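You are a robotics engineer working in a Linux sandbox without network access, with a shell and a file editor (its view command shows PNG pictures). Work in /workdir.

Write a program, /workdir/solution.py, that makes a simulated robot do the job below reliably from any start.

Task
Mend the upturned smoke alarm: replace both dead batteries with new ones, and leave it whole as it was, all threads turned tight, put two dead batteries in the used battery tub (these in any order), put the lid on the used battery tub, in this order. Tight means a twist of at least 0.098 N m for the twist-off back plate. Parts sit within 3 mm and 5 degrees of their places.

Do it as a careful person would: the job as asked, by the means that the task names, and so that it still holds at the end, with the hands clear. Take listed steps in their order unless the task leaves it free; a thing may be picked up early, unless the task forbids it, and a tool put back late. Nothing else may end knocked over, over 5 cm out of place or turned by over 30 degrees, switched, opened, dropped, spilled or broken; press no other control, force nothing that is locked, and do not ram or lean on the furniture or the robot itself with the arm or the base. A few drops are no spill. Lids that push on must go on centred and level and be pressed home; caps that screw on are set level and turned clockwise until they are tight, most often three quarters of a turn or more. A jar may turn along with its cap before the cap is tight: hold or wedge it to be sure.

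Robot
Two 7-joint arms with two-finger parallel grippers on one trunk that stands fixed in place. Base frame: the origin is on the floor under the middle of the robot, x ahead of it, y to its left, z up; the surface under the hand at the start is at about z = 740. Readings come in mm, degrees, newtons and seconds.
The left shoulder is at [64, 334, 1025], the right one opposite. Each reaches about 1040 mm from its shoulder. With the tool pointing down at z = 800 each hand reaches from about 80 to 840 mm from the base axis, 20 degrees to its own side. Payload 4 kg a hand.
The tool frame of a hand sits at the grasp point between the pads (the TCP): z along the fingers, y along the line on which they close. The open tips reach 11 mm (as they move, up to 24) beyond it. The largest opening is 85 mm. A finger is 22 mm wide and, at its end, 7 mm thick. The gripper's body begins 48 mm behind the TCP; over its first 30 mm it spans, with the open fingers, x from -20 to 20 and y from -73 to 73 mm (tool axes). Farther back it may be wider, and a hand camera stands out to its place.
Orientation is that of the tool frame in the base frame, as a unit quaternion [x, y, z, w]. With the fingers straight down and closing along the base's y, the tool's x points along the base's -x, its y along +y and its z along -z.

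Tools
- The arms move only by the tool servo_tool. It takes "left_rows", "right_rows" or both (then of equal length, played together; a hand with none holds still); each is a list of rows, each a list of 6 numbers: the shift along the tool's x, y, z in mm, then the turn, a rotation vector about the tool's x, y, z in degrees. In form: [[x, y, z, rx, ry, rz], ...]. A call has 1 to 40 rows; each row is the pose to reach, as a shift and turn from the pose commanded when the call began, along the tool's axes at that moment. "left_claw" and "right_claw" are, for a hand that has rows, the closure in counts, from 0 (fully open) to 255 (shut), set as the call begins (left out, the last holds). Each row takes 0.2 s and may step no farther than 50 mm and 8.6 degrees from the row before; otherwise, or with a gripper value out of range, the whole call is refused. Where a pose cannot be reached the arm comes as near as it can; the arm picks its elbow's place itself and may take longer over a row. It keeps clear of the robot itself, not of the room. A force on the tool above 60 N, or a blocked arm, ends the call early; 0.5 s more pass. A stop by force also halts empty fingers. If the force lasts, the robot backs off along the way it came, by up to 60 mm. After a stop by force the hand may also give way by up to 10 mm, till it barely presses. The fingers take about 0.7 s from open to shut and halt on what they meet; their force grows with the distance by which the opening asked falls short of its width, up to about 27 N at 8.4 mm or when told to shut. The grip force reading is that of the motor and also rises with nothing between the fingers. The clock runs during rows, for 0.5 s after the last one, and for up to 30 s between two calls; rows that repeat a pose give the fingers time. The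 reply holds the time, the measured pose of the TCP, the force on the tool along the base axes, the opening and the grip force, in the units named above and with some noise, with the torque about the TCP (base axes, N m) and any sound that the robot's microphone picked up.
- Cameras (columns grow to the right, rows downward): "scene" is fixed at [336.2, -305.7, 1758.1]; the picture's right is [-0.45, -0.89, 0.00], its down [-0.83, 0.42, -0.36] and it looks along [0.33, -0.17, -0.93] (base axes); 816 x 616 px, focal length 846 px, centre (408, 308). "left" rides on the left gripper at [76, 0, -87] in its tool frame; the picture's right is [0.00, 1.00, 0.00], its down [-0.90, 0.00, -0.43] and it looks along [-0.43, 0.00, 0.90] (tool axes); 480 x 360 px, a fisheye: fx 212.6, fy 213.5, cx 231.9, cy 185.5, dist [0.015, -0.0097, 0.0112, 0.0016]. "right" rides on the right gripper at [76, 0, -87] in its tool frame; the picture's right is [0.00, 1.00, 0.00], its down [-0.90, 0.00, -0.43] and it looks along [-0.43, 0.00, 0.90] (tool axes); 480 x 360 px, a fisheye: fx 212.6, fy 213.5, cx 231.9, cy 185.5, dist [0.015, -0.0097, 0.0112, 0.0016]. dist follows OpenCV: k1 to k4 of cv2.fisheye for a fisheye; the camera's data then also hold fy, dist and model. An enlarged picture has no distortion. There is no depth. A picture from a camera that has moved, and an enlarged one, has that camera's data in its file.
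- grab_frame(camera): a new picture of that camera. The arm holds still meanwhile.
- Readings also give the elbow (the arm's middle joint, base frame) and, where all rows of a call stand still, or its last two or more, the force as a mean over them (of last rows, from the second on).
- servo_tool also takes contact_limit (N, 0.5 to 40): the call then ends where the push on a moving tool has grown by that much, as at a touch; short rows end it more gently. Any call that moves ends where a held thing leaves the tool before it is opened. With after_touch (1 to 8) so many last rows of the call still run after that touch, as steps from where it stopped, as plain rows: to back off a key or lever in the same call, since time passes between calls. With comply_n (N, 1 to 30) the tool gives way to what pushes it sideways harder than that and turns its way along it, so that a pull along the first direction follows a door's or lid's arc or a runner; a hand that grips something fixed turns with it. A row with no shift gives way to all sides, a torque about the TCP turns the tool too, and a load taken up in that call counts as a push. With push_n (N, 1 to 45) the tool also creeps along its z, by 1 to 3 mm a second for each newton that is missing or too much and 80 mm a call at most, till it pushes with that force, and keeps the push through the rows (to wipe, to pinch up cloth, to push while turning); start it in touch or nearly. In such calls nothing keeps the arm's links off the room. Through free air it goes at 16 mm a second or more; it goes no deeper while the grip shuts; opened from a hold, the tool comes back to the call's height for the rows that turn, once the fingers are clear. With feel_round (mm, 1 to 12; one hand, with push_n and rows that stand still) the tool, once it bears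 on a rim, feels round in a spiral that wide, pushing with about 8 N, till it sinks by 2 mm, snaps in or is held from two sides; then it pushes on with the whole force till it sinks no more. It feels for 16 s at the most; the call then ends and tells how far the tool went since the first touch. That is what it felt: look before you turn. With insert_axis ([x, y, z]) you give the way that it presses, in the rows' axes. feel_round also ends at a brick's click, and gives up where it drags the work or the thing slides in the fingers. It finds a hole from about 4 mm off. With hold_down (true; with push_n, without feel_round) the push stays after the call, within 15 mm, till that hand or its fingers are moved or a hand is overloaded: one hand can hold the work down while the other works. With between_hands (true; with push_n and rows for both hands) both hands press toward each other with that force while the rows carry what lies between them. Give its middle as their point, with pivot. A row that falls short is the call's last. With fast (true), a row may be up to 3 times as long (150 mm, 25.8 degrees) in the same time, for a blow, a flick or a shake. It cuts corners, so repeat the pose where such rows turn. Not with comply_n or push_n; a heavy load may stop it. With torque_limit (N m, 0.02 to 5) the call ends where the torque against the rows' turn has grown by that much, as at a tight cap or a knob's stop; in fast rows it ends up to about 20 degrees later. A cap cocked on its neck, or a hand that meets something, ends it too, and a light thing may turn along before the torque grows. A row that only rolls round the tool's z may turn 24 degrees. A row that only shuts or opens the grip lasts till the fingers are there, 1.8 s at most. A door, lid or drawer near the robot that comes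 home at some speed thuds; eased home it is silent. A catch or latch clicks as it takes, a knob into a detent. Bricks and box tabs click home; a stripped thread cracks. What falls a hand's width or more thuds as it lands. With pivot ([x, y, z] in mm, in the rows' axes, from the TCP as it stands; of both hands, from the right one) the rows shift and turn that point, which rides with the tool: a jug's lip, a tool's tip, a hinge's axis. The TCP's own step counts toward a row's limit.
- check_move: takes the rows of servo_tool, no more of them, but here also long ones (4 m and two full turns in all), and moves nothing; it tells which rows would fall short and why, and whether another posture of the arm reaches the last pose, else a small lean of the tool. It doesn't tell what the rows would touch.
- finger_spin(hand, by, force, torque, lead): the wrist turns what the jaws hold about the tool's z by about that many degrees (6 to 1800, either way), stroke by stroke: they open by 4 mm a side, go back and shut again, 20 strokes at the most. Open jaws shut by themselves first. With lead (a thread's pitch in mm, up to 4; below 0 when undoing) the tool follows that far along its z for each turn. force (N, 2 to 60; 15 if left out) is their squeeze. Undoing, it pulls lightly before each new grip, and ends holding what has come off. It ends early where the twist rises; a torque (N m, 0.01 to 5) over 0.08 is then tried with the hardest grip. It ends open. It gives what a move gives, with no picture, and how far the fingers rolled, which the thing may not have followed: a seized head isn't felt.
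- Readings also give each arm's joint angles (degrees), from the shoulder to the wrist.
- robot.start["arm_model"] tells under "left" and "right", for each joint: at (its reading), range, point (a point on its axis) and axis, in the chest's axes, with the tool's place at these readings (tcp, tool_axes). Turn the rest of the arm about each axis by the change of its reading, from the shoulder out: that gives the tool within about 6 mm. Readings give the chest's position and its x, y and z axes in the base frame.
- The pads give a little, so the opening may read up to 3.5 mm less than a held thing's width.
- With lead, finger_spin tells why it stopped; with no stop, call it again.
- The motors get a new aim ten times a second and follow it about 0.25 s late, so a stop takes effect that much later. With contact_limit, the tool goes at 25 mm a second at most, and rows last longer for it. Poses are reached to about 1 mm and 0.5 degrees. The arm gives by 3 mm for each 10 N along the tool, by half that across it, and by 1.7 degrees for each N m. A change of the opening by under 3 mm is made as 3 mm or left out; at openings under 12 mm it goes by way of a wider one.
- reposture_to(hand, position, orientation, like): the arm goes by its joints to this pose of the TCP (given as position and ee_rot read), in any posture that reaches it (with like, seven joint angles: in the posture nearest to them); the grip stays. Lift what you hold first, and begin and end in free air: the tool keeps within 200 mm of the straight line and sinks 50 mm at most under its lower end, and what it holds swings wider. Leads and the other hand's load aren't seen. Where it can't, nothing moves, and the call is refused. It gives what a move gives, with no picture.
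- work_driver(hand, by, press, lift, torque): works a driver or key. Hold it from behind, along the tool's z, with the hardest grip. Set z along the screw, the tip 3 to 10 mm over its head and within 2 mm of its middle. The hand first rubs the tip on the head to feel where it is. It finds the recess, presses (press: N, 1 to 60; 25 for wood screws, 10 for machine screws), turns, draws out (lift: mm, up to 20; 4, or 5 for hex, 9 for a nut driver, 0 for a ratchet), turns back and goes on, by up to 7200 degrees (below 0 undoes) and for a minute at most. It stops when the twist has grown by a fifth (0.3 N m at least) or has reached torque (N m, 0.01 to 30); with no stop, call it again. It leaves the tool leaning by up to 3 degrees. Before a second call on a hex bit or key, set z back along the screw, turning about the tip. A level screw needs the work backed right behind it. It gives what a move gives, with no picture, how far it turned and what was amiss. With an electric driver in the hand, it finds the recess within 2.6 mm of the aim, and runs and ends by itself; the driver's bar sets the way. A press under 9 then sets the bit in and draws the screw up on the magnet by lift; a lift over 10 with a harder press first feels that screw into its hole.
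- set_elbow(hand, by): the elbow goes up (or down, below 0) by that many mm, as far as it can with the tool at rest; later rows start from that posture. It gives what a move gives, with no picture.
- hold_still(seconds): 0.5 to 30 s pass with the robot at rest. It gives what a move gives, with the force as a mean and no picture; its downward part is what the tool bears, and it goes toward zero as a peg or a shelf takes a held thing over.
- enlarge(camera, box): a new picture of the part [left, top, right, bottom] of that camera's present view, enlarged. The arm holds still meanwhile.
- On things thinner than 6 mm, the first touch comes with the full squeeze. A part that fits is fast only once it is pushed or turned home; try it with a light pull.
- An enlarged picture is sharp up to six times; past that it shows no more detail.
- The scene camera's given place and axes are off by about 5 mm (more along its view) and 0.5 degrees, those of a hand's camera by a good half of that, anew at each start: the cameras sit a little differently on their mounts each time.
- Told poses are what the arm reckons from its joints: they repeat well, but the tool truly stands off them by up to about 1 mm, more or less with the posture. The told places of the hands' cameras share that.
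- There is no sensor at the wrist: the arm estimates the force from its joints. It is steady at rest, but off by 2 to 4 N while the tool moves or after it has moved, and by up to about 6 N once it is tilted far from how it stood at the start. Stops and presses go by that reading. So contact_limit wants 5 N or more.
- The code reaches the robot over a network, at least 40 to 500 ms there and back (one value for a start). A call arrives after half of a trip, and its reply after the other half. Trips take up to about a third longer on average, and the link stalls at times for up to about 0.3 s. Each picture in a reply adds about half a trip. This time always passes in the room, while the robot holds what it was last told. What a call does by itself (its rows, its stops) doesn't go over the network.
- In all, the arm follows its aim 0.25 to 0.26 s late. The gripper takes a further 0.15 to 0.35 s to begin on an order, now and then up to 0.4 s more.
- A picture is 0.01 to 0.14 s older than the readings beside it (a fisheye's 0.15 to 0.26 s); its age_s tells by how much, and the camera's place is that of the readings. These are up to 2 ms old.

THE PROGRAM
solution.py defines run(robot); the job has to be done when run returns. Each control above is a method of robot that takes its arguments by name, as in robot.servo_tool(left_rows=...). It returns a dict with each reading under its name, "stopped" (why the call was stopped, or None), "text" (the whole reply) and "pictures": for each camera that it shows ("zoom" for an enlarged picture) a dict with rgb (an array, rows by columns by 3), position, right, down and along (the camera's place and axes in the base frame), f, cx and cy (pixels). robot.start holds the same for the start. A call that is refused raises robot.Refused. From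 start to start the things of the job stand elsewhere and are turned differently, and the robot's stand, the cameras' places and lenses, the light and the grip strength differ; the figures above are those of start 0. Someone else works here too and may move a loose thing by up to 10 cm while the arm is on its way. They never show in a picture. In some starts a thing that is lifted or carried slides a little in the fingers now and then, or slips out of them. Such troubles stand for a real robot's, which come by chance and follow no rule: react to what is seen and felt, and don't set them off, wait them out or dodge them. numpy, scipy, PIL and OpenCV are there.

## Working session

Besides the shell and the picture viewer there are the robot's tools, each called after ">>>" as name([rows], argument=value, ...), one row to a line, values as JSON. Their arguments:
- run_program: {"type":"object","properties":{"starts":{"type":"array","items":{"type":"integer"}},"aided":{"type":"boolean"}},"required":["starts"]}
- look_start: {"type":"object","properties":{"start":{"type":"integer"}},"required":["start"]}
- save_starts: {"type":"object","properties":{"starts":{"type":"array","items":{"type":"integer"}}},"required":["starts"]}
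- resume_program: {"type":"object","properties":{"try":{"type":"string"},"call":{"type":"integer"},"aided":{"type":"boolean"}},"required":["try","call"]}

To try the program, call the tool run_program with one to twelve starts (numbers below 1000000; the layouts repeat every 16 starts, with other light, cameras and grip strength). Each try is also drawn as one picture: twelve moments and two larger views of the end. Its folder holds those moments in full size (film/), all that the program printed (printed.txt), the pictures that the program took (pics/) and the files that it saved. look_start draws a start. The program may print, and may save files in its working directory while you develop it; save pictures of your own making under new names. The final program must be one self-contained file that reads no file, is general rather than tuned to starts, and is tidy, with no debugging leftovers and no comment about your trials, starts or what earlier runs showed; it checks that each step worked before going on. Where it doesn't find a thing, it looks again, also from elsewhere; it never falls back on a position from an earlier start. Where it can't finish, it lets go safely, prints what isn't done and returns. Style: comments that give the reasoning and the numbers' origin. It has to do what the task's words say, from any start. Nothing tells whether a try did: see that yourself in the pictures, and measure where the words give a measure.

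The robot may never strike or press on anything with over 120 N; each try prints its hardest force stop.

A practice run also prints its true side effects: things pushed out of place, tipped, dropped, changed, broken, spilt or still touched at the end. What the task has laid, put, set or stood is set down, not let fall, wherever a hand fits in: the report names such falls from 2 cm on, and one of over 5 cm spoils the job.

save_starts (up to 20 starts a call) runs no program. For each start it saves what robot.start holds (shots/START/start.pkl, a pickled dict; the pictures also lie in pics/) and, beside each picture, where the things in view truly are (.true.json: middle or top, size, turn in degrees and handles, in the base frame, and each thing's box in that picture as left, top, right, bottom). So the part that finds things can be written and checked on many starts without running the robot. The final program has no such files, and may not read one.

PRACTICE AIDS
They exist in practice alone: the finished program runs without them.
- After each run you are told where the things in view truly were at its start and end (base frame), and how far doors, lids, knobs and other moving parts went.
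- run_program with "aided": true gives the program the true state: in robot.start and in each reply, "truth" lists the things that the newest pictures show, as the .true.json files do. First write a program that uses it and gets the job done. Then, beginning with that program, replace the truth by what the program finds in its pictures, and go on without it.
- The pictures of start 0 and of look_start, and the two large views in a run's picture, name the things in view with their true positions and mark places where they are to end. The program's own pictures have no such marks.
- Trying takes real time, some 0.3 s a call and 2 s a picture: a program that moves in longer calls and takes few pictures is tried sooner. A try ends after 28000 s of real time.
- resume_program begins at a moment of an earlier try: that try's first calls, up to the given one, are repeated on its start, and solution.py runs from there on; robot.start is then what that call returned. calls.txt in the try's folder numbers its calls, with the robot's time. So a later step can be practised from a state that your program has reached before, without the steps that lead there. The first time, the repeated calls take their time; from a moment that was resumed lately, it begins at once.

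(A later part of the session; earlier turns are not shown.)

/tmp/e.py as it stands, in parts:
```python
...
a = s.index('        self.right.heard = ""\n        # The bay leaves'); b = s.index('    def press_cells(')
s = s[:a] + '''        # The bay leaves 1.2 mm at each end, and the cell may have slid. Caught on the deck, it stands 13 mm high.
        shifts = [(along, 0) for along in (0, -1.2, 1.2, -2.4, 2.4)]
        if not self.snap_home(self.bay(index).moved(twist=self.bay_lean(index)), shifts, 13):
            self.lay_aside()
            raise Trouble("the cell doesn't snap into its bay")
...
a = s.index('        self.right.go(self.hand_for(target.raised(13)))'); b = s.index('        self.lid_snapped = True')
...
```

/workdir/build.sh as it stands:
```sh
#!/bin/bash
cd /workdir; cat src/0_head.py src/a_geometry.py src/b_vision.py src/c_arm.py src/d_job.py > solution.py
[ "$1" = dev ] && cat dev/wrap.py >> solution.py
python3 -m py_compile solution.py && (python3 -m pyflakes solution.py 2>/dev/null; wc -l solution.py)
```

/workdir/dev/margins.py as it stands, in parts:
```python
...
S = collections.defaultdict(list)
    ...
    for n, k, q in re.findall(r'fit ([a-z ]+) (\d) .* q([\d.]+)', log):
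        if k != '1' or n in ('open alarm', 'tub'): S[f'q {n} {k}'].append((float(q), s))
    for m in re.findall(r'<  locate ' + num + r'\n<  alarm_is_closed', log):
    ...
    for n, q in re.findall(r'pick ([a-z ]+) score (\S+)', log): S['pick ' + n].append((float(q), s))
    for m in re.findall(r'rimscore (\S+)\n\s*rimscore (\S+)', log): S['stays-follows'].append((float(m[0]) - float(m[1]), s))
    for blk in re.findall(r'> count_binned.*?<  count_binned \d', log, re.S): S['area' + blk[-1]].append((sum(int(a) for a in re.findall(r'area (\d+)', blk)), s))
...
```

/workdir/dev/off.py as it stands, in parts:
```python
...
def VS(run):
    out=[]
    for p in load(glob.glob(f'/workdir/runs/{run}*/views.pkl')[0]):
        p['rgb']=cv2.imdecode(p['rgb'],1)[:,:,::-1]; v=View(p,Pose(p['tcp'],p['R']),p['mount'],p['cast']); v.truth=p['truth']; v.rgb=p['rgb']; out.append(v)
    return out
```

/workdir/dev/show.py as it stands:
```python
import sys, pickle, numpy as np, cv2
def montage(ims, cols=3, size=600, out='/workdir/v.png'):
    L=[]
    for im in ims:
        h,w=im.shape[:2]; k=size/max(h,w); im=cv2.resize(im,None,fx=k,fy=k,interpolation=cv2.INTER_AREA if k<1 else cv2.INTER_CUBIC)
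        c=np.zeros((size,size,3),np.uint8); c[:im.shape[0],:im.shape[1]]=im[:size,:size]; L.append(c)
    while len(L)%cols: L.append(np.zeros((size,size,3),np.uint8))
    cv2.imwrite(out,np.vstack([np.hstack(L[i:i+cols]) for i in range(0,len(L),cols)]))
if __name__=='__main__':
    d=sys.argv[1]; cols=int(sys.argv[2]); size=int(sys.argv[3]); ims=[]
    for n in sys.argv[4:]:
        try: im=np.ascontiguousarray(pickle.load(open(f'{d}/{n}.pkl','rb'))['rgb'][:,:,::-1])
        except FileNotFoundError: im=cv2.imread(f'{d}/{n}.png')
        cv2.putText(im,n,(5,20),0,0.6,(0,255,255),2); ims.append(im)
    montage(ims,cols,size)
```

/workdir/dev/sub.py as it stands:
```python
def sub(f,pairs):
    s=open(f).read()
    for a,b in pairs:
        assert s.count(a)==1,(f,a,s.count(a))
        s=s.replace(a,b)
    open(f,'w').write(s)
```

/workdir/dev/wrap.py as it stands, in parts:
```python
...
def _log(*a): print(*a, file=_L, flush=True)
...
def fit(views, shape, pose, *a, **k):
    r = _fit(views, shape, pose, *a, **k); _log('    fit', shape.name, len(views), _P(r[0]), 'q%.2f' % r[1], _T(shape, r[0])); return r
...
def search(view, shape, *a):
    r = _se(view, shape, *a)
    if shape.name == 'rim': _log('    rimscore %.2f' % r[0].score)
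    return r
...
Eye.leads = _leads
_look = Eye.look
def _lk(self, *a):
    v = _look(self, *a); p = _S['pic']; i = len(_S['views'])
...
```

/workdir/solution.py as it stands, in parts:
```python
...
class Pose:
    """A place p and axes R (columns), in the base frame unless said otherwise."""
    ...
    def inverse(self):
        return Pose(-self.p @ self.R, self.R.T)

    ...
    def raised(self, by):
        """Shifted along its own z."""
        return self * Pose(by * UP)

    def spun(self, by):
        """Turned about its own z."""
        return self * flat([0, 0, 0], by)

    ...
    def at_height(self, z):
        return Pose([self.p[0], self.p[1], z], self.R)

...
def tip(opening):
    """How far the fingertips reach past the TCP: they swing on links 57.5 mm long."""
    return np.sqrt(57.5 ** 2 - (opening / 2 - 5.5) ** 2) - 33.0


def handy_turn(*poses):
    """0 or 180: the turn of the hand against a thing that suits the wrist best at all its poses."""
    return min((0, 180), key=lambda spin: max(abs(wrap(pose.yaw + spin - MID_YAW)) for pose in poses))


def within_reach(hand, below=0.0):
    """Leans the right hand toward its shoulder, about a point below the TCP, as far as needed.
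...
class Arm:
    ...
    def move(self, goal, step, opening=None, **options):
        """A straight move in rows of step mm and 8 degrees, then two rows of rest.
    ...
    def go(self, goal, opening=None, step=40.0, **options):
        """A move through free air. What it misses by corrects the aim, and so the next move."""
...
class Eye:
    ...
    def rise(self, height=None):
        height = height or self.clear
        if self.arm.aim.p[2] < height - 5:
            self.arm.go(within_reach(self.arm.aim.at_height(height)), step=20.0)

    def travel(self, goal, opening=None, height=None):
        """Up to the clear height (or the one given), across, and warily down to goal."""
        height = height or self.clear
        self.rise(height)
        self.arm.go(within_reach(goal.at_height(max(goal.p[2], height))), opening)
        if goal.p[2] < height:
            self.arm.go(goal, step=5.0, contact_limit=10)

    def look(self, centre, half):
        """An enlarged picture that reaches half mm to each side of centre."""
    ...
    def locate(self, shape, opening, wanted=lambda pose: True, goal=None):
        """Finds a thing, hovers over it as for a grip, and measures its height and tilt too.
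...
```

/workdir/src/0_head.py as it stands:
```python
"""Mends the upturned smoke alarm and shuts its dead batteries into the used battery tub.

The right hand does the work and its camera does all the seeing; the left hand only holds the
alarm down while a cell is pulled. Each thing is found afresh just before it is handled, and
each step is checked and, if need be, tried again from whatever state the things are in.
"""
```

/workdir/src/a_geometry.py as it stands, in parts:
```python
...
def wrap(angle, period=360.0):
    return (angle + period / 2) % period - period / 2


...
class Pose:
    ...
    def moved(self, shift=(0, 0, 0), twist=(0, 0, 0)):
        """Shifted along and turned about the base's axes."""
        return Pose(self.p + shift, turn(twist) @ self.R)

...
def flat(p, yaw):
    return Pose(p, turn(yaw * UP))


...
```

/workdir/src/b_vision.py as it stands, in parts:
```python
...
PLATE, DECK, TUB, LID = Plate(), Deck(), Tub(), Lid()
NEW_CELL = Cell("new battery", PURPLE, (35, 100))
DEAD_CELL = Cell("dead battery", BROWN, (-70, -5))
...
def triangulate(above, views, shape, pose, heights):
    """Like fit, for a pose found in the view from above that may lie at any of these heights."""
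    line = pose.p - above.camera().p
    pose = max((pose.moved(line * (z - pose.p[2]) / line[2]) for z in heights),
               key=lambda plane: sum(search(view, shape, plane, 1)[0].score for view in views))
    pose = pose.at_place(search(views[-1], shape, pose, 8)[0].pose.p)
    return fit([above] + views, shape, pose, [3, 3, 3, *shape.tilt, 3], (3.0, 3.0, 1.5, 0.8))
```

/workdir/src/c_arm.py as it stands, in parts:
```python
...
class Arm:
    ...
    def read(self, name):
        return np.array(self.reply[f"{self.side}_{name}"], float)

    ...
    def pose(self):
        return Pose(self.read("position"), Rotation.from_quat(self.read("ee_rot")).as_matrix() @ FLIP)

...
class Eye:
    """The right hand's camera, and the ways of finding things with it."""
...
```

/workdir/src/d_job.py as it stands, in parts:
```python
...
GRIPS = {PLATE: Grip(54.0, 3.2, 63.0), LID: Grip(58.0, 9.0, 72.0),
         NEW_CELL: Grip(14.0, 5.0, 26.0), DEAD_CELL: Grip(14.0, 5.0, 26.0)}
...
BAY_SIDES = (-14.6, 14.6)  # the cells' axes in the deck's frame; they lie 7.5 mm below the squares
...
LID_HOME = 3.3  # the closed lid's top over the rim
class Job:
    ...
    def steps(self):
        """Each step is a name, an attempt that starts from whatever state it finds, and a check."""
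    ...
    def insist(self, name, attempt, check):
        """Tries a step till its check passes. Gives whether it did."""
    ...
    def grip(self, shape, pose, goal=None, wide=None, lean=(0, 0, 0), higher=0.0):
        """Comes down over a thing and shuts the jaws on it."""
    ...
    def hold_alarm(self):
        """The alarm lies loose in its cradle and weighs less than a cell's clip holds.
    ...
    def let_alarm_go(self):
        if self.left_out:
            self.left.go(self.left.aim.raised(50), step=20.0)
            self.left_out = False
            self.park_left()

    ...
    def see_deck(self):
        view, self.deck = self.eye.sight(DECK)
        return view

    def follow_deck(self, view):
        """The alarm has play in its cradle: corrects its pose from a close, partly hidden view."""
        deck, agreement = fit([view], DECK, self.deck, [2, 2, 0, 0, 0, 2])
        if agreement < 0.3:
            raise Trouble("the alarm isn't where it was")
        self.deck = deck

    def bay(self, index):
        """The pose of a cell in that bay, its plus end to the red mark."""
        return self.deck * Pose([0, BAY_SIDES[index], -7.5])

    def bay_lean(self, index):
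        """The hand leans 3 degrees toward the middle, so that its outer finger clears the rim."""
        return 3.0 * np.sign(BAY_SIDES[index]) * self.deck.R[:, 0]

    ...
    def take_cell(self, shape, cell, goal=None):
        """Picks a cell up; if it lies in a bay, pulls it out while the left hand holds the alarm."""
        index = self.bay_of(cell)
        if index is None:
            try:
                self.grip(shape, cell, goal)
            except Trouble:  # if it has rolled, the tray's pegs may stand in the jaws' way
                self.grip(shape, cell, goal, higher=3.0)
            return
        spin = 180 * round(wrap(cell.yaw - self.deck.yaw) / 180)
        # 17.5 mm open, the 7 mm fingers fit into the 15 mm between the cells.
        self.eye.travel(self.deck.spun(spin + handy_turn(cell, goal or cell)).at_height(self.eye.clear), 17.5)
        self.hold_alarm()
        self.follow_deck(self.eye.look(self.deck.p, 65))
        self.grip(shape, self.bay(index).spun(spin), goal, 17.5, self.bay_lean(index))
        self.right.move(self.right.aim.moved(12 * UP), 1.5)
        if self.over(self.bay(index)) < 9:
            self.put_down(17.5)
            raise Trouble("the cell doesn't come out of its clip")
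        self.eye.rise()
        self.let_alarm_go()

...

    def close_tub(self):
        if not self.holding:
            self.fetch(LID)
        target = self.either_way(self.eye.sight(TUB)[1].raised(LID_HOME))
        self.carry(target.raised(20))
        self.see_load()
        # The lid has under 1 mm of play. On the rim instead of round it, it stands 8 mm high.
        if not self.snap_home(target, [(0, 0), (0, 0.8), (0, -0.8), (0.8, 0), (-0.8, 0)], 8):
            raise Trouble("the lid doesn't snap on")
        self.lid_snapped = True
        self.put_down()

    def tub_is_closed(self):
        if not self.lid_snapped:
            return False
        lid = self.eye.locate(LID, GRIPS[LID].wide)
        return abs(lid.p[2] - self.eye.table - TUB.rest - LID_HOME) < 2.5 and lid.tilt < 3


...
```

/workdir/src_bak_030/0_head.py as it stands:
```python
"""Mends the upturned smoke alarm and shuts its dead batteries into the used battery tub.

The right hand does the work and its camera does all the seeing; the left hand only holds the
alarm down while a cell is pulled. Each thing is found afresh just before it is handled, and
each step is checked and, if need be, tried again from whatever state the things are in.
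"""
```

View /workdir/v.png

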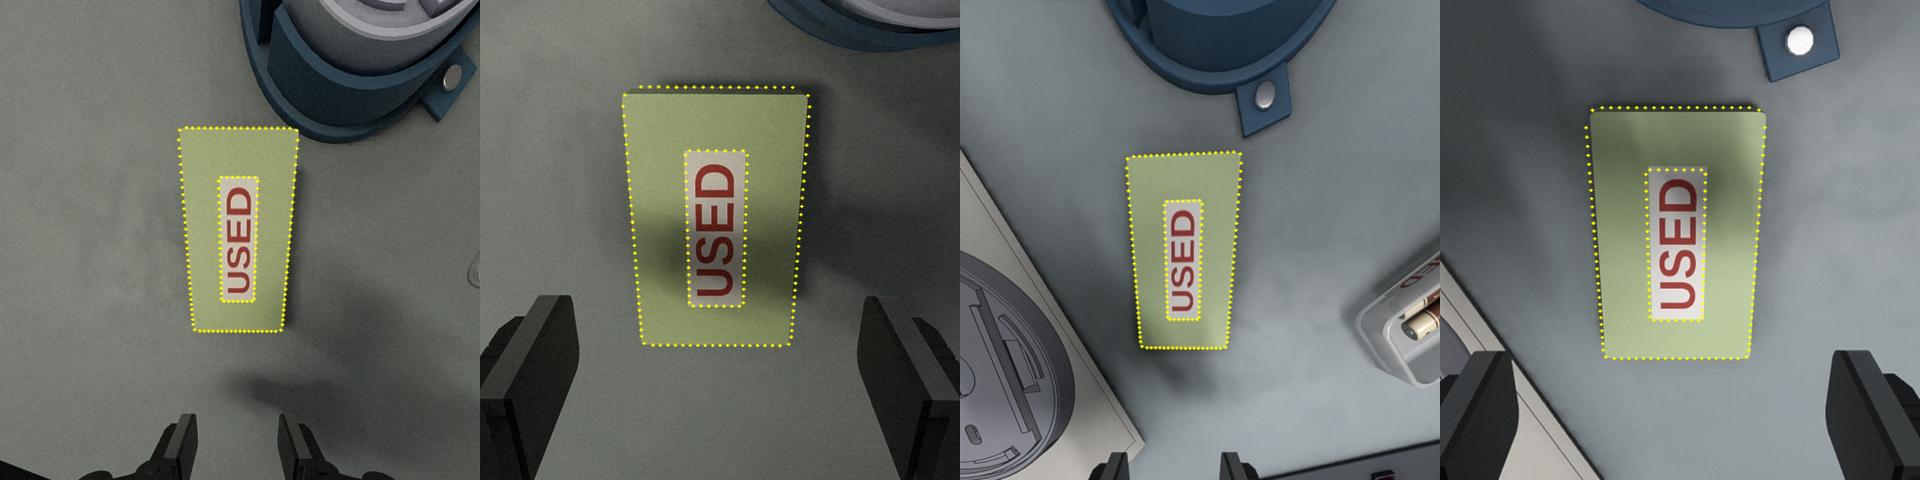

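```bash
cd /workdir; cat > dev/lid2.py <<'EOF'
exec(open('dev/off.py').read())
import re, os
num = r'\[\s*(\S+)\s+(\S+)\s+(\S+?)\s*\] y(\S+) l(\[.*?\]) q(\S+)'
for d in sorted(glob.glob('runs/039_*') + glob.glob('runs/040_*')):
    run = os.path.basename(d); log = open(d + '/log.txt').read(); vs = VS(run); table = float(re.search(r'table ([\d.]+)', log)[1])
    for m in re.finditer(r'view (\d+)\n\s*fit lid 2 ' + num, log):
        i = int(m[1]); z = table + (11.2 if float(m[4]) < 760 else 38.8); p = flat([float(m[2]), float(m[3]), z], float(m[5]))
        (a, qa), (b, qb) = (fit([vs[k]], LID, p, [3, 3, 0, 0, 0, 3]) for k in (i - 1, i))
        if float(m[7]) < 0.76: print(run, 'z%.0f' % z, 'q', m[7], m[6], 'diff in hand', (a.p - b.p) @ vs[i].hand.R, 'dyaw %.2f' % (a.yaw - b.yaw), 'q %.2f %.2f' % (qa, qb), vs[i].cast.round(2))
EOF
python3 dev/lid2.py
```

```text
039_start103 z751 q 0.41 [0.  0.1] diff in hand [-0.9  1.2 -0. ] dyaw 0.01 q 0.74 0.92 [-0.08  0.    0.04]
039_start103 z751 q 0.67 [0.1 0.3] diff in hand [-0.09  0.94 -0.  ] dyaw -0.01 q 0.75 0.89 [-0.08  0.    0.04]
039_start103 z779 q 0.64 [0.3 0.2] diff in hand [-0.7  0.9 -0. ] dyaw -0.07 q 0.80 0.95 [-0.08  0.    0.04]
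040_start115 z779 q 0.54 [ 0.2 -0. ] diff in hand [-0.64  0.99 -0.  ] dyaw 0.11 q 0.70 0.93 [-0.02  0.   -0.06]
040_start116 z751 q 0.73 [-0.2 -0.2] diff in hand [0.07 0.63 0.  ] dyaw -0.06 q 0.78 0.94 [-0.05  0.    0.05]
040_start118 z751 q 0.54 [-2.6  0.9] diff in hand [ 0.04 -0.98 -0.  ] dyaw 0.06 q 0.71 0.87 [-0.05  0.    0.02]
```

```bash
cd /workdir; python3 - <<'EOF'
import re, glob, numpy as np
rows = []
for d in sorted(glob.glob('runs/0[23]*_*') + glob.glob('runs/04*')):
    try: log = open(d + '/log.txt').read()
    except OSError: continue
    for blk in re.findall(r'((?:    fit [a-z ]+ [23] .*\n)+)', log):
        best = max(blk.strip().split('\n'), key=lambda l: float(re.search(r' q([\d.]+)', l)[1]))
        m = re.search(r'fit ([a-z ]+) \d .* l\[\s*(\S+)\s+(\S+?)\s*\] q([\d.]+)\s+TRUE d=\[\s*(\S+)\s+(\S+)\s+(\S+?)\s*\] dy=(\S+) tilt (\S+)', best)
        if m and float(m[4]) < 0.56: rows.append((float(m[4]), d[5:], m[1], 'tilt %.0f' % np.hypot(float(m[2]), float(m[3])), 'true', m[9], m[5], m[6], m[7], m[8]))
for r in sorted(rows): print(*r)
EOF
```

```text
0.21 029_start72 back plate tilt 30 true 142 -0.8 4.1 -5.5 -176.4
0.22 029_start72 back plate tilt 30 true 142 1. 2.1 0.1 2.6
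0.31 029_start72 back plate tilt 29 true 142 -0.5 1.2 -6.8 4.2
0.33 029_start73 back plate tilt 29 true 37 1. -1.2 -7.1 0.2
0.34 028_start66 back plate tilt 22 true 25 -0. 0.2 7.5 -0.4
0.34 029_start72 back plate tilt 30 true 142 0.1 -0.6 -3.1 2.4
0.36 029_start73 back plate tilt 29 true 37 0.9 -1.2 -7.3 0.2
0.36 029_start73 back plate tilt 30 true 37 0.1 -0.8 -9.2 -0.1
0.37 029_start73 back plate tilt 30 true 37 -0. -1.1 -8.8 0.0
0.38 029_start73 back plate tilt 30 true 37 -0.5 -1.3 -9.7 -0.1
0.38 029_start73 back plate tilt 30 true 37 0. -1. -9.1 0.1
0.38 038_start94 lid tilt 8 true 171 0.1 -1.6 -0.4 179.2
0.38 038_start96 lid tilt 5 true 177 -0.4 0.7 4.3 -179.1
0.39 029_start72 back plate tilt 29 true 142 -0.8 -0.7 -6.9 0.6
0.39 029_start73 back plate tilt 31 true 37 0.1 -0.9 -9. -0.4
0.39 038_start96 lid tilt 4 true 177 -0.4 0.6 3.2 -179.2
0.39 038_start96 lid tilt 4 true 177 -0.4 0.8 3. -179.2
0.39 038_start96 lid tilt 4 true 177 -0.4 0.9 2.6 -179.3
0.4 029_start72 back plate tilt 29 true 142 -0.9 -0.5 -6.7 0.4
0.4 038_start96 lid tilt 4 true 177 -0.3 0.8 3.5 -179.3
0.4 038_start96 lid tilt 5 true 177 -0.3 1. 4.5 -179.2
0.41 039_start103 lid tilt 0 true 0 0.5 -1.7 7.1 179.4
0.43 038_start94 lid tilt 8 true 171 0.3 -0.7 -0.4 179.4
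0.43 038_start94 lid tilt 9 true 171 0.7 0.4 5.3 -179.8
0.44 038_start94 lid tilt 8 true 171 0.5 -1.1 -0.1 179.4
0.45 029_start72 back plate tilt 29 true 142 -1. -0.5 -6.9 -179.5
0.45 038_start96 lid tilt 3 true 177 -0.3 0.8 5. -179.3
0.47 022_start33 new battery tilt 4 true 2 -0.3 -10. 3.3 -3.5
0.48 029_start72 back plate tilt 31 true 25 1.6 -0.5 -3.5 -0.6
0.51 022_start33 new battery tilt 0 true 2 1.3 -11.3 2.1 0.6
0.51 022_start33 new battery tilt 3 true 2 0.5 -10.4 2.9 0.5
0.51 038_start97 lid tilt 1 true 180 -0.4 -1.7 6.3 179.8
0.52 029_start72 back plate tilt 31 true 25 1.5 -0.6 -3.7 -0.6
0.52 038_start94 lid tilt 1 true 180 -0. -0.6 5.8 179.9
0.52 038_start97 lid tilt 0 true 180 -0.7 -1.4 6. 179.9
0.53 022_start33 new battery tilt 1 true 3 1. -10.2 0.8 -0.6
0.53 024_start36 new battery tilt 4 true 0 -1.7 -0.3 -2.6 -0.3
0.53 038_start94 lid tilt 2 true 180 -0.2 0.1 5.9 179.7
0.53 038_start97 lid tilt 0 true 180 -0.7 -1.9 5.4 0.2
0.53 038_start97 lid tilt 1 true 180 0. -1.4 5.9 179.6
0.54 038_start97 lid tilt 1 true 180 -0.3 -1.6 5.9 -0.1
0.54 038_start97 lid tilt 1 true 180 0.4 -1.5 6. -180.0
0.54 040_start115 lid tilt 0 true 0 -0.1 -1.3 5.9 -0.1
0.54 040_start118 lid tilt 3 true 0 0.7 -0.4 6.2 -179.9
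0.55 022_start33 new battery tilt 3 true 2 0.4 -10.3 3.1 0.1
0.55 038_start94 lid tilt 1 true 180 -0.1 -0.3 6.6 179.8
0.55 038_start94 lid tilt 1 true 180 -0.2 -0.3 6.6 -180.0
```

```bash
cd /workdir; cat > dev/agree.py <<'EOF'
exec(open('dev/off.py').read())
import re, os
SH = {'lid': LID, 'back plate': PLATE, 'new battery': NEW_CELL, 'dead battery': DEAD_CELL}
rows = []
for d in sorted(glob.glob('runs/029_*') + glob.glob('runs/038_*') + glob.glob('runs/039_start103') + glob.glob('runs/040_*')):
    run = os.path.basename(d); log = open(d + '/log.txt').read(); vs = VS(run)
    for i, blk in re.findall(r'view (\d+)\n((?:    fit [a-z ]+ [23] .*\n)+)', log):
        best = max(blk.strip().split('\n'), key=lambda l: float(re.search(r' q([\d.]+)', l)[1]))
        m = re.search(r'fit ([a-z ]+) (\d) \[\s*(\S+)\s+(\S+)\s+(\S+?)\s*\] y(\S+) l\[\s*(\S+)\s+(\S+?)\s*\] q([\d.]+)\s+TRUE.* tilt (\S+)', best)
        if not m or float(m[9]) > 0.72: continue
        f = [float(x) for x in m.groups()[1:]]; pose = flat(f[1:4], f[4]).moved(twist=[f[5], f[6], 0]); views = vs[int(i) + 1 - int(f[0]):int(i) + 1]
        q = np.mean([fit([v], SH[m[1]], pose, [1, 1, 0, 0, 0, 0], (1.5, 0.8))[1] for v in views])
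        rows.append((m[1], round(q, 2), f[7], run, 'tilt %.0f true %s' % (pose.tilt, m[10])))
for r in sorted(rows): print(*r)
EOF
python3 dev/agree.py | awk '{k=$1$2$3 $NF; if (n[$1 $NF $(NF-4)]++<2) print}' | head -70
```

```text
back plate 0.23 0.22 029_start72 tilt 30 true 142
back plate 0.25 0.21 029_start72 tilt 30 true 142
back plate 0.36 0.33 029_start73 tilt 29 true 37
back plate 0.36 0.36 029_start73 tilt 29 true 37
back plate 0.5 0.48 029_start72 tilt 31 true 25
back plate 0.51 0.52 029_start72 tilt 31 true 25
back plate 0.57 0.56 029_start72 tilt 24 true 26
back plate 0.74 0.72 040_start117 tilt 1 true 0
back plate 0.94 0.66 039_start103 tilt 0 true 0
back plate 0.94 0.72 039_start103 tilt 0 true 0
lid 0.37 0.4 038_start96 tilt 5 true 177
lid 0.38 0.38 038_start96 tilt 5 true 177
lid 0.4 0.38 038_start94 tilt 8 true 171
lid 0.41 0.43 038_start94 tilt 9 true 171
lid 0.48 0.52 038_start94 tilt 1 true 180
lid 0.53 0.53 038_start97 tilt 0 true 180
lid 0.53 0.54 038_start97 tilt 1 true 180
lid 0.54 0.53 038_start94 tilt 2 true 180
lid 0.62 0.62 038_start97 tilt 26 true 154
lid 0.62 0.63 038_start97 tilt 30 true 150
lid 0.78 0.54 040_start118 tilt 3 true 0
lid 0.8 0.54 040_start115 tilt 0 true 0
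lid 0.84 0.71 038_start96 tilt 1 true 0
lid 0.85 0.67 039_start103 tilt 0 true 0
lid 0.88 0.41 039_start103 tilt 0 true 0
new battery 0.75 0.72 040_start117 tilt 0 true 0
new battery 0.76 0.57 040_start115 tilt 0 true 0
new battery 0.79 0.57 039_start103 tilt 1 true 0
new battery 0.81 0.71 040_start112 tilt 0 true 0
new battery 0.86 0.72 040_start118 tilt 0 true 0
```

```bash
cd /workdir; python3 - <<'EOF'
exec(open('dev/sub.py').read())
sub('src/b_vision.py', [("""    return fit([above] + views, shape, pose, [3, 3, 3, *shape.tilt, 3], (3.0, 3.0, 1.5, 0.8))
""", """    pose = fit([above] + views, shape, pose, [3, 3, 3, *shape.tilt, 3], (3.0, 3.0, 1.5, 0.8))[0]
    # The hand may stand 1 mm off its told pose, so each view is judged with that much play of its own.
    return pose, np.mean([fit([view], shape, pose, [1, 1, 0, 0, 0, 0], (1.5, 0.8))[1] for view in [above] + views])
""")])
sub('src/d_job.py', [("""    def close_tub(self):
        if not self.holding:
""", """    def close_tub(self):
        if self.lid_snapped:  # only the look at it has failed; lifting it would lift the tub
            return
        if not self.holding:
"""), ("""        if not self.lid_snapped:
            return False
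        lid = self.eye.locate(LID, GRIPS[LID].wide)
        return abs(lid.p[2] - self.eye.table - TUB.rest - LID_HOME) < 2.5 and lid.tilt < 3
""", """        \"\"\"It has snapped, and stands less than half as high over home as it would on the rim.\"\"\"
        if self.lid_snapped:
            lid = self.eye.locate(LID, GRIPS[LID].wide)
            self.lid_snapped = abs(lid.p[2] - self.eye.table - TUB.rest - LID_HOME) < 4
        return self.lid_snapped
""")])
EOF
./build.sh dev; cat > dev/window.py <<'EOF'

def _run(robot):
    job = Job(robot); steps = job.steps()
    for s in steps[:2]: job.insist(*s)
    job.see_deck()
    for index in (0, 1):
        cell = job.bay(index)
        job.eye.travel(job.deck.spun(handy_turn(cell)).at_height(job.eye.clear), 17.5)
        job.hold_alarm(); job.follow_deck(job.eye.look(job.deck.p, 65)); cell = job.bay(index)
        below = tip(14) - 5; out = np.sign(BAY_SIDES[index])
        for name, offs in (('outward', [(0, out * t) for t in (-2.4, -1.8, -1.2, 0, 0.6, 1.2, 1.8, 2.4)]), ('along', [(t, 0) for t in (-2.4, -1.8, -1.2, 1.2, 1.8, 2.4)])):
            res = []
            for x, y in offs:
                hand = within_reach((cell * Pose([x, y, 0])).spun(handy_turn(cell)).moved(twist=job.bay_lean(index)).raised(below), below)
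                job.right.go(hand.raised(18), 17.5, step=10.0)
                job.right.move(hand, 3.0, contact_limit=6)
                res.append('%+.1f:%.1f' % (x + y * out, (hand.inverse() * job.right.pose).p[2]))
                job.right.go(hand.raised(18), step=10.0)
            print(index, name, *res, 'op', job.right.read('opening'))
        job.eye.rise(); job.let_alarm_go()
EOF
cat dev/window.py >> solution.py
```

```text
1381 solution.py
```

>>> run_program(starts=[114,103,112], aided=true)

```text
start 114: the program ran to its end; ended at 301 s after 163 calls; force stops 0; side effects: none; picture: runs/041_start114/film.png
truly, at the start (base frame, mm): fresh battery middle [641.0, -591.0, 751.0], turned -106.0 degrees; fresh battery middle [687.0, -604.0, 751.0], turned 74.0 degrees; twist-off back plate middle [750.0, -470.0, 795.0], turned -90.0 degrees; dead battery middle [765.0, -471.0, 783.0], turned -90.0 degrees; used battery tub top [622.0, -466.0, 744.0], turned 0.0 degrees; used battery tub middle [622.0, -466.0, 758.0], turned 0.0 degrees; blue terminal plug middle [646.0, 13.0, 756.0], turned -90.0 degrees; white terminal plug middle [646.0, -39.0, 756.0], turned -90.0 degrees; orange terminal plug middle [646.0, -91.0, 756.0], turned -90.0 degrees; yellow terminal plug middle [646.0, -143.0, 756.0], turned -90.0 degrees; grey relay middle [704.0, 13.0, 758.0], turned -90.0 degrees; grey relay middle [704.0, -39.0, 758.0], turned -90.0 degrees; red fuse carrier middle [704.0, -91.0, 756.0], turned -90.0 degrees
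truly, at the end (base frame, mm): fresh battery middle [641.0, -591.0, 751.0], turned -106.0 degrees; fresh battery middle [687.0, -604.0, 751.0], turned 74.0 degrees; twist-off back plate middle [682.0, -349.0, 744.0], turned -61.0 degrees; dead battery middle [736.0, -471.0, 783.0], turned -89.0 degrees; dead battery middle [765.0, -471.0, 783.0], turned -89.0 degrees; used battery tub top [622.0, -466.0, 744.0], turned 0.0 degrees; used battery tub middle [622.0, -466.0, 758.0], turned 0.0 degrees; upturned smoke alarm middle [751.0, -470.0, 771.0], turned -89.0 degrees; small clear tray middle [664.0, -598.0, 746.0], turned -106.0 degrees; battery leaflet middle [971.0, -465.0, 873.0], turned -90.0 degrees; green tub lid middle [768.0, -264.0, 745.0], turned -73.0 degrees; wing nut middle [762.0, -143.0, 755.0], turned -90.0 degrees; red fuse carrier middle [704.0, -143.0, 756.0], turned -90.0 degrees; yellow terminal plug middle [646.0, -143.0, 756.0], turned -90.0 degrees; display unit middle [833.0, -117.0, 757.0], turned -90.0 degrees; brass thumb nut middle [762.0, -91.0, 753.0], turned -90.0 degrees
0 outward -2.4:2.0 -1.8:1.6 -1.2:0.4 +0.0:0.1 +0.6:0.2 +1.2:1.2 +1.8:2.7 +2.4:5.3 op 18.4
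0 along -2.4:11.9 -1.8:0.8 -1.2:0.2 +1.2:0.1 +1.8:0.6 +2.4:0.4 op 18.4
1 outward -2.4:1.5 -1.8:0.4 -1.2:0.9 +0.0:2.3 +0.6:4.8 +1.2:5.4 +1.8:5.5 +2.4:5.3 op 18.4
1 along -2.4:11.8 -1.8:1.8 -1.2:1.2 +1.2:2.3 +1.8:0.6 +2.4:2.5 op 18.4

start 103: the program ran to its end; ended at 302 s after 162 calls; force stops 0; side effects: none; picture: runs/041_start103/film.png
truly, at the start (base frame, mm): fresh battery middle [659.0, -625.0, 751.0], turned -92.0 degrees; fresh battery middle [707.0, -626.0, 751.0], turned 88.0 degrees; twist-off back plate middle [650.0, -420.0, 795.0], turned -90.0 degrees; dead battery middle [665.0, -421.0, 783.0], turned -90.0 degrees; used battery tub top [548.0, -574.0, 744.0], turned 89.0 degrees; used battery tub middle [548.0, -574.0, 758.0], turned 89.0 degrees; yellow terminal plug middle [546.0, -93.0, 756.0], turned -90.0 degrees; orange terminal plug middle [546.0, -41.0, 756.0], turned -90.0 degrees; white terminal plug middle [546.0, 11.0, 756.0], turned -90.0 degrees; red fuse carrier middle [604.0, -93.0, 756.0], turned -90.0 degrees; red fuse carrier middle [604.0, -41.0, 756.0], turned -90.0 degrees; blue terminal plug middle [546.0, 63.0, 756.0], turned -90.0 degrees; grey relay middle [604.0, 11.0, 758.0], turned -90.0 degrees; grey relay middle [604.0, 63.0, 758.0], turned -90.0 degrees; wing nut middle [662.0, -93.0, 755.0], turned -90.0 degrees; brass thumb nut middle [662.0, -41.0, 753.0], turned -90.0 degrees
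truly, at the end (base frame, mm): fresh battery middle [659.0, -625.0, 751.0], turned -92.0 degrees; fresh battery middle [707.0, -626.0, 751.0], turned 88.0 degrees; twist-off back plate middle [510.0, -420.0, 744.0], turned 0.0 degrees; dead battery middle [636.0, -421.0, 783.0], turned -89.0 degrees; dead battery middle [665.0, -421.0, 783.0], turned -89.0 degrees; used battery tub top [548.0, -574.0, 744.0], turned 89.0 degrees; used battery tub middle [548.0, -574.0, 758.0], turned 89.0 degrees; upturned smoke alarm middle [651.0, -420.0, 771.0], turned -89.0 degrees; green tub lid middle [708.0, -286.0, 745.0], turned -82.0 degrees; battery leaflet middle [882.0, -454.0, 873.0], turned -93.0 degrees; small clear tray middle [683.0, -626.0, 746.0], turned -92.0 degrees; blue terminal plug middle [546.0, 63.0, 756.0], turned -90.0 degrees; white terminal plug middle [546.0, 11.0, 756.0], turned -90.0 degrees; wing nut middle [662.0, -93.0, 755.0], turned -90.0 degrees; red fuse carrier middle [604.0, -93.0, 756.0], turned -90.0 degrees; orange terminal plug middle [546.0, -41.0, 756.0], turned -90.0 degrees
0 outward -2.4:1.2 -1.8:1.7 -1.2:1.1 +0.0:0.2 +0.6:0.0 +1.2:1.0 +1.8:1.4 +2.4:5.0 op 18.0
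0 along -2.4:0.2 -1.8:0.1 -1.2:-0.1 +1.2:0.0 +1.8:11.4 +2.4:11.5 op 18.0
1 outward -2.4:1.4 -1.8:0.7 -1.2:-0.1 +0.0:1.8 +0.6:4.2 +1.2:5.3 +1.8:5.4 +2.4:5.5 op 18.0
1 along -2.4:2.1 -1.8:1.2 -1.2:1.8 +1.2:2.5 +1.8:11.5 +2.4:11.7 op 18.0

start 112: the program ran to its end; ended at 311 s after 163 calls; force stops 0; side effects: none; picture: runs/041_start112/film.png
truly, at the start (base frame, mm): fresh battery middle [664.0, -639.0, 751.0], turned -53.0 degrees; fresh battery middle [702.0, -610.0, 751.0], turned 127.0 degrees; twist-off back plate middle [700.0, -420.0, 795.0], turned -90.0 degrees; dead battery middle [714.0, -421.0, 783.0], turned -90.0 degrees; used battery tub top [693.0, -233.0, 744.0], turned 92.0 degrees; used battery tub middle [693.0, -233.0, 758.0], turned 92.0 degrees; white terminal plug middle [596.0, 11.0, 756.0], turned -90.0 degrees; orange terminal plug middle [596.0, -41.0, 756.0], turned -90.0 degrees; blue terminal plug middle [596.0, 63.0, 756.0], turned -90.0 degrees; yellow terminal plug middle [596.0, -93.0, 756.0], turned -90.0 degrees; grey relay middle [654.0, 11.0, 758.0], turned -90.0 degrees; red fuse carrier middle [654.0, -41.0, 756.0], turned -90.0 degrees; grey relay middle [654.0, 63.0, 758.0], turned -90.0 degrees; red fuse carrier middle [654.0, -93.0, 756.0], turned -90.0 degrees; brass thumb nut middle [712.0, 11.0, 753.0], turned -90.0 degrees; brass thumb nut middle [712.0, -41.0, 753.0], turned -90.0 degrees
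truly, at the end (base frame, mm): fresh battery middle [664.0, -639.0, 751.0], turned -53.0 degrees; fresh battery middle [702.0, -610.0, 751.0], turned 127.0 degrees; twist-off back plate middle [560.0, -421.0, 744.0], turned 0.0 degrees; dead battery middle [686.0, -422.0, 783.0], turned -89.0 degrees; dead battery middle [715.0, -421.0, 783.0], turned -89.0 degrees; used battery tub top [693.0, -233.0, 744.0], turned 92.0 degrees; used battery tub middle [693.0, -233.0, 758.0], turned 92.0 degrees; upturned smoke alarm middle [700.0, -421.0, 771.0], turned -89.0 degrees; battery leaflet middle [948.0, -440.0, 873.0], turned -85.0 degrees; small clear tray middle [683.0, -624.0, 746.0], turned -53.0 degrees; green tub lid middle [786.0, -217.0, 745.0], turned -89.0 degrees; wing nut middle [712.0, -93.0, 755.0], turned -90.0 degrees; red fuse carrier middle [654.0, -93.0, 756.0], turned -90.0 degrees; blue terminal plug middle [596.0, 63.0, 756.0], turned -90.0 degrees; yellow terminal plug middle [596.0, -93.0, 756.0], turned -90.0 degrees; white terminal plug middle [596.0, 11.0, 756.0], turned -90.0 degrees
0 outward -2.4:0.7 -1.8:0.4 -1.2:0.3 +0.0:0.1 +0.6:0.8 +1.2:1.7 +1.8:5.5 +2.4:5.2 op 18.0
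0 along -2.4:0.8 -1.8:0.8 -1.2:0.7 +1.2:0.8 +1.8:1.0 +2.4:11.6 op 18.0
1 outward -2.4:1.8 -1.8:0.5 -1.2:-0.3 +0.0:-0.2 +0.6:1.1 +1.2:3.2 +1.8:4.8 +2.4:5.0 op 18.0
1 along -2.4:11.4 -1.8:0.4 -1.2:0.2 +1.2:-0.1 +1.8:-0.1 +2.4:11.5 op 18.0
```

```bash
cd /workdir; python3 - <<'EOF'
exec(open('dev/sub.py').read())
sub('src/d_job.py', [("""        self.grip(shape, self.bay(index).spun(spin), goal, 17.5, self.bay_lean(index))
""", """        # The outer finger has 2 mm to its cell but only 0.5 to the alarm's wall: the hand splits the difference.
        inward = -0.8 * np.sign(BAY_SIDES[index]) * self.deck.R[:, 1]
        self.grip(shape, self.bay(index).spun(spin).moved(inward), goal, 17.5, self.bay_lean(index))
""")])
s = open('dev/wrap.py').read()
s = s.replace("_look = Eye.look\n", """_tri = triangulate
def triangulate(above, views, shape, *a):
    r = _tri(above, views, shape, *a); _log('    agree', shape.name, '%.2f' % r[1]); return r
_look = Eye.look
""")
open('dev/wrap.py', 'w').write(s)
s = open('dev/margins.py').read()
s = s.replace("    for m in re.findall(r'rimscore", """    for n, q in re.findall(r'agree ([a-z ]+) (\\d\\S+)', log): S['agree ' + n].append((float(q), s))
    for n, q in re.findall(r'> grip ([a-z ]+) \\[.*?<  feel (\\S+)', log, re.S): S['short ' + n].append((float(q), s))
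    for m in re.findall(r'rimscore""")
s = s.replace("if k != '1' or n in ('open alarm', 'tub')", "if k == '6' or n == 'open alarm'")
open('dev/margins.py', 'w').write(s)
EOF
./build.sh dev; python3 dev/margins.py 039 040 | grep short
```

```text
1386 solution.py
short back plate   n 74  -0.73(118) -0.58(116) -0.48(111)  .. 0.09 .. 0.44(100) 0.46(102) 0.60(116)
short dead battery n 50  -0.60(98) -0.18(106) -0.11(105)  .. 0.71 .. 2.09(102) 4.95(114) 4.96(103)
short new battery  n 48  -0.32(100) -0.30(119) -0.28(112)  .. 0.11 .. 0.53(100) 0.70(120) 0.96(106)
short lid          n 24  -0.48(112) -0.27(111) -0.25(101)  .. 0.02 .. 0.29(110) 0.47(109) 0.49(98)
```

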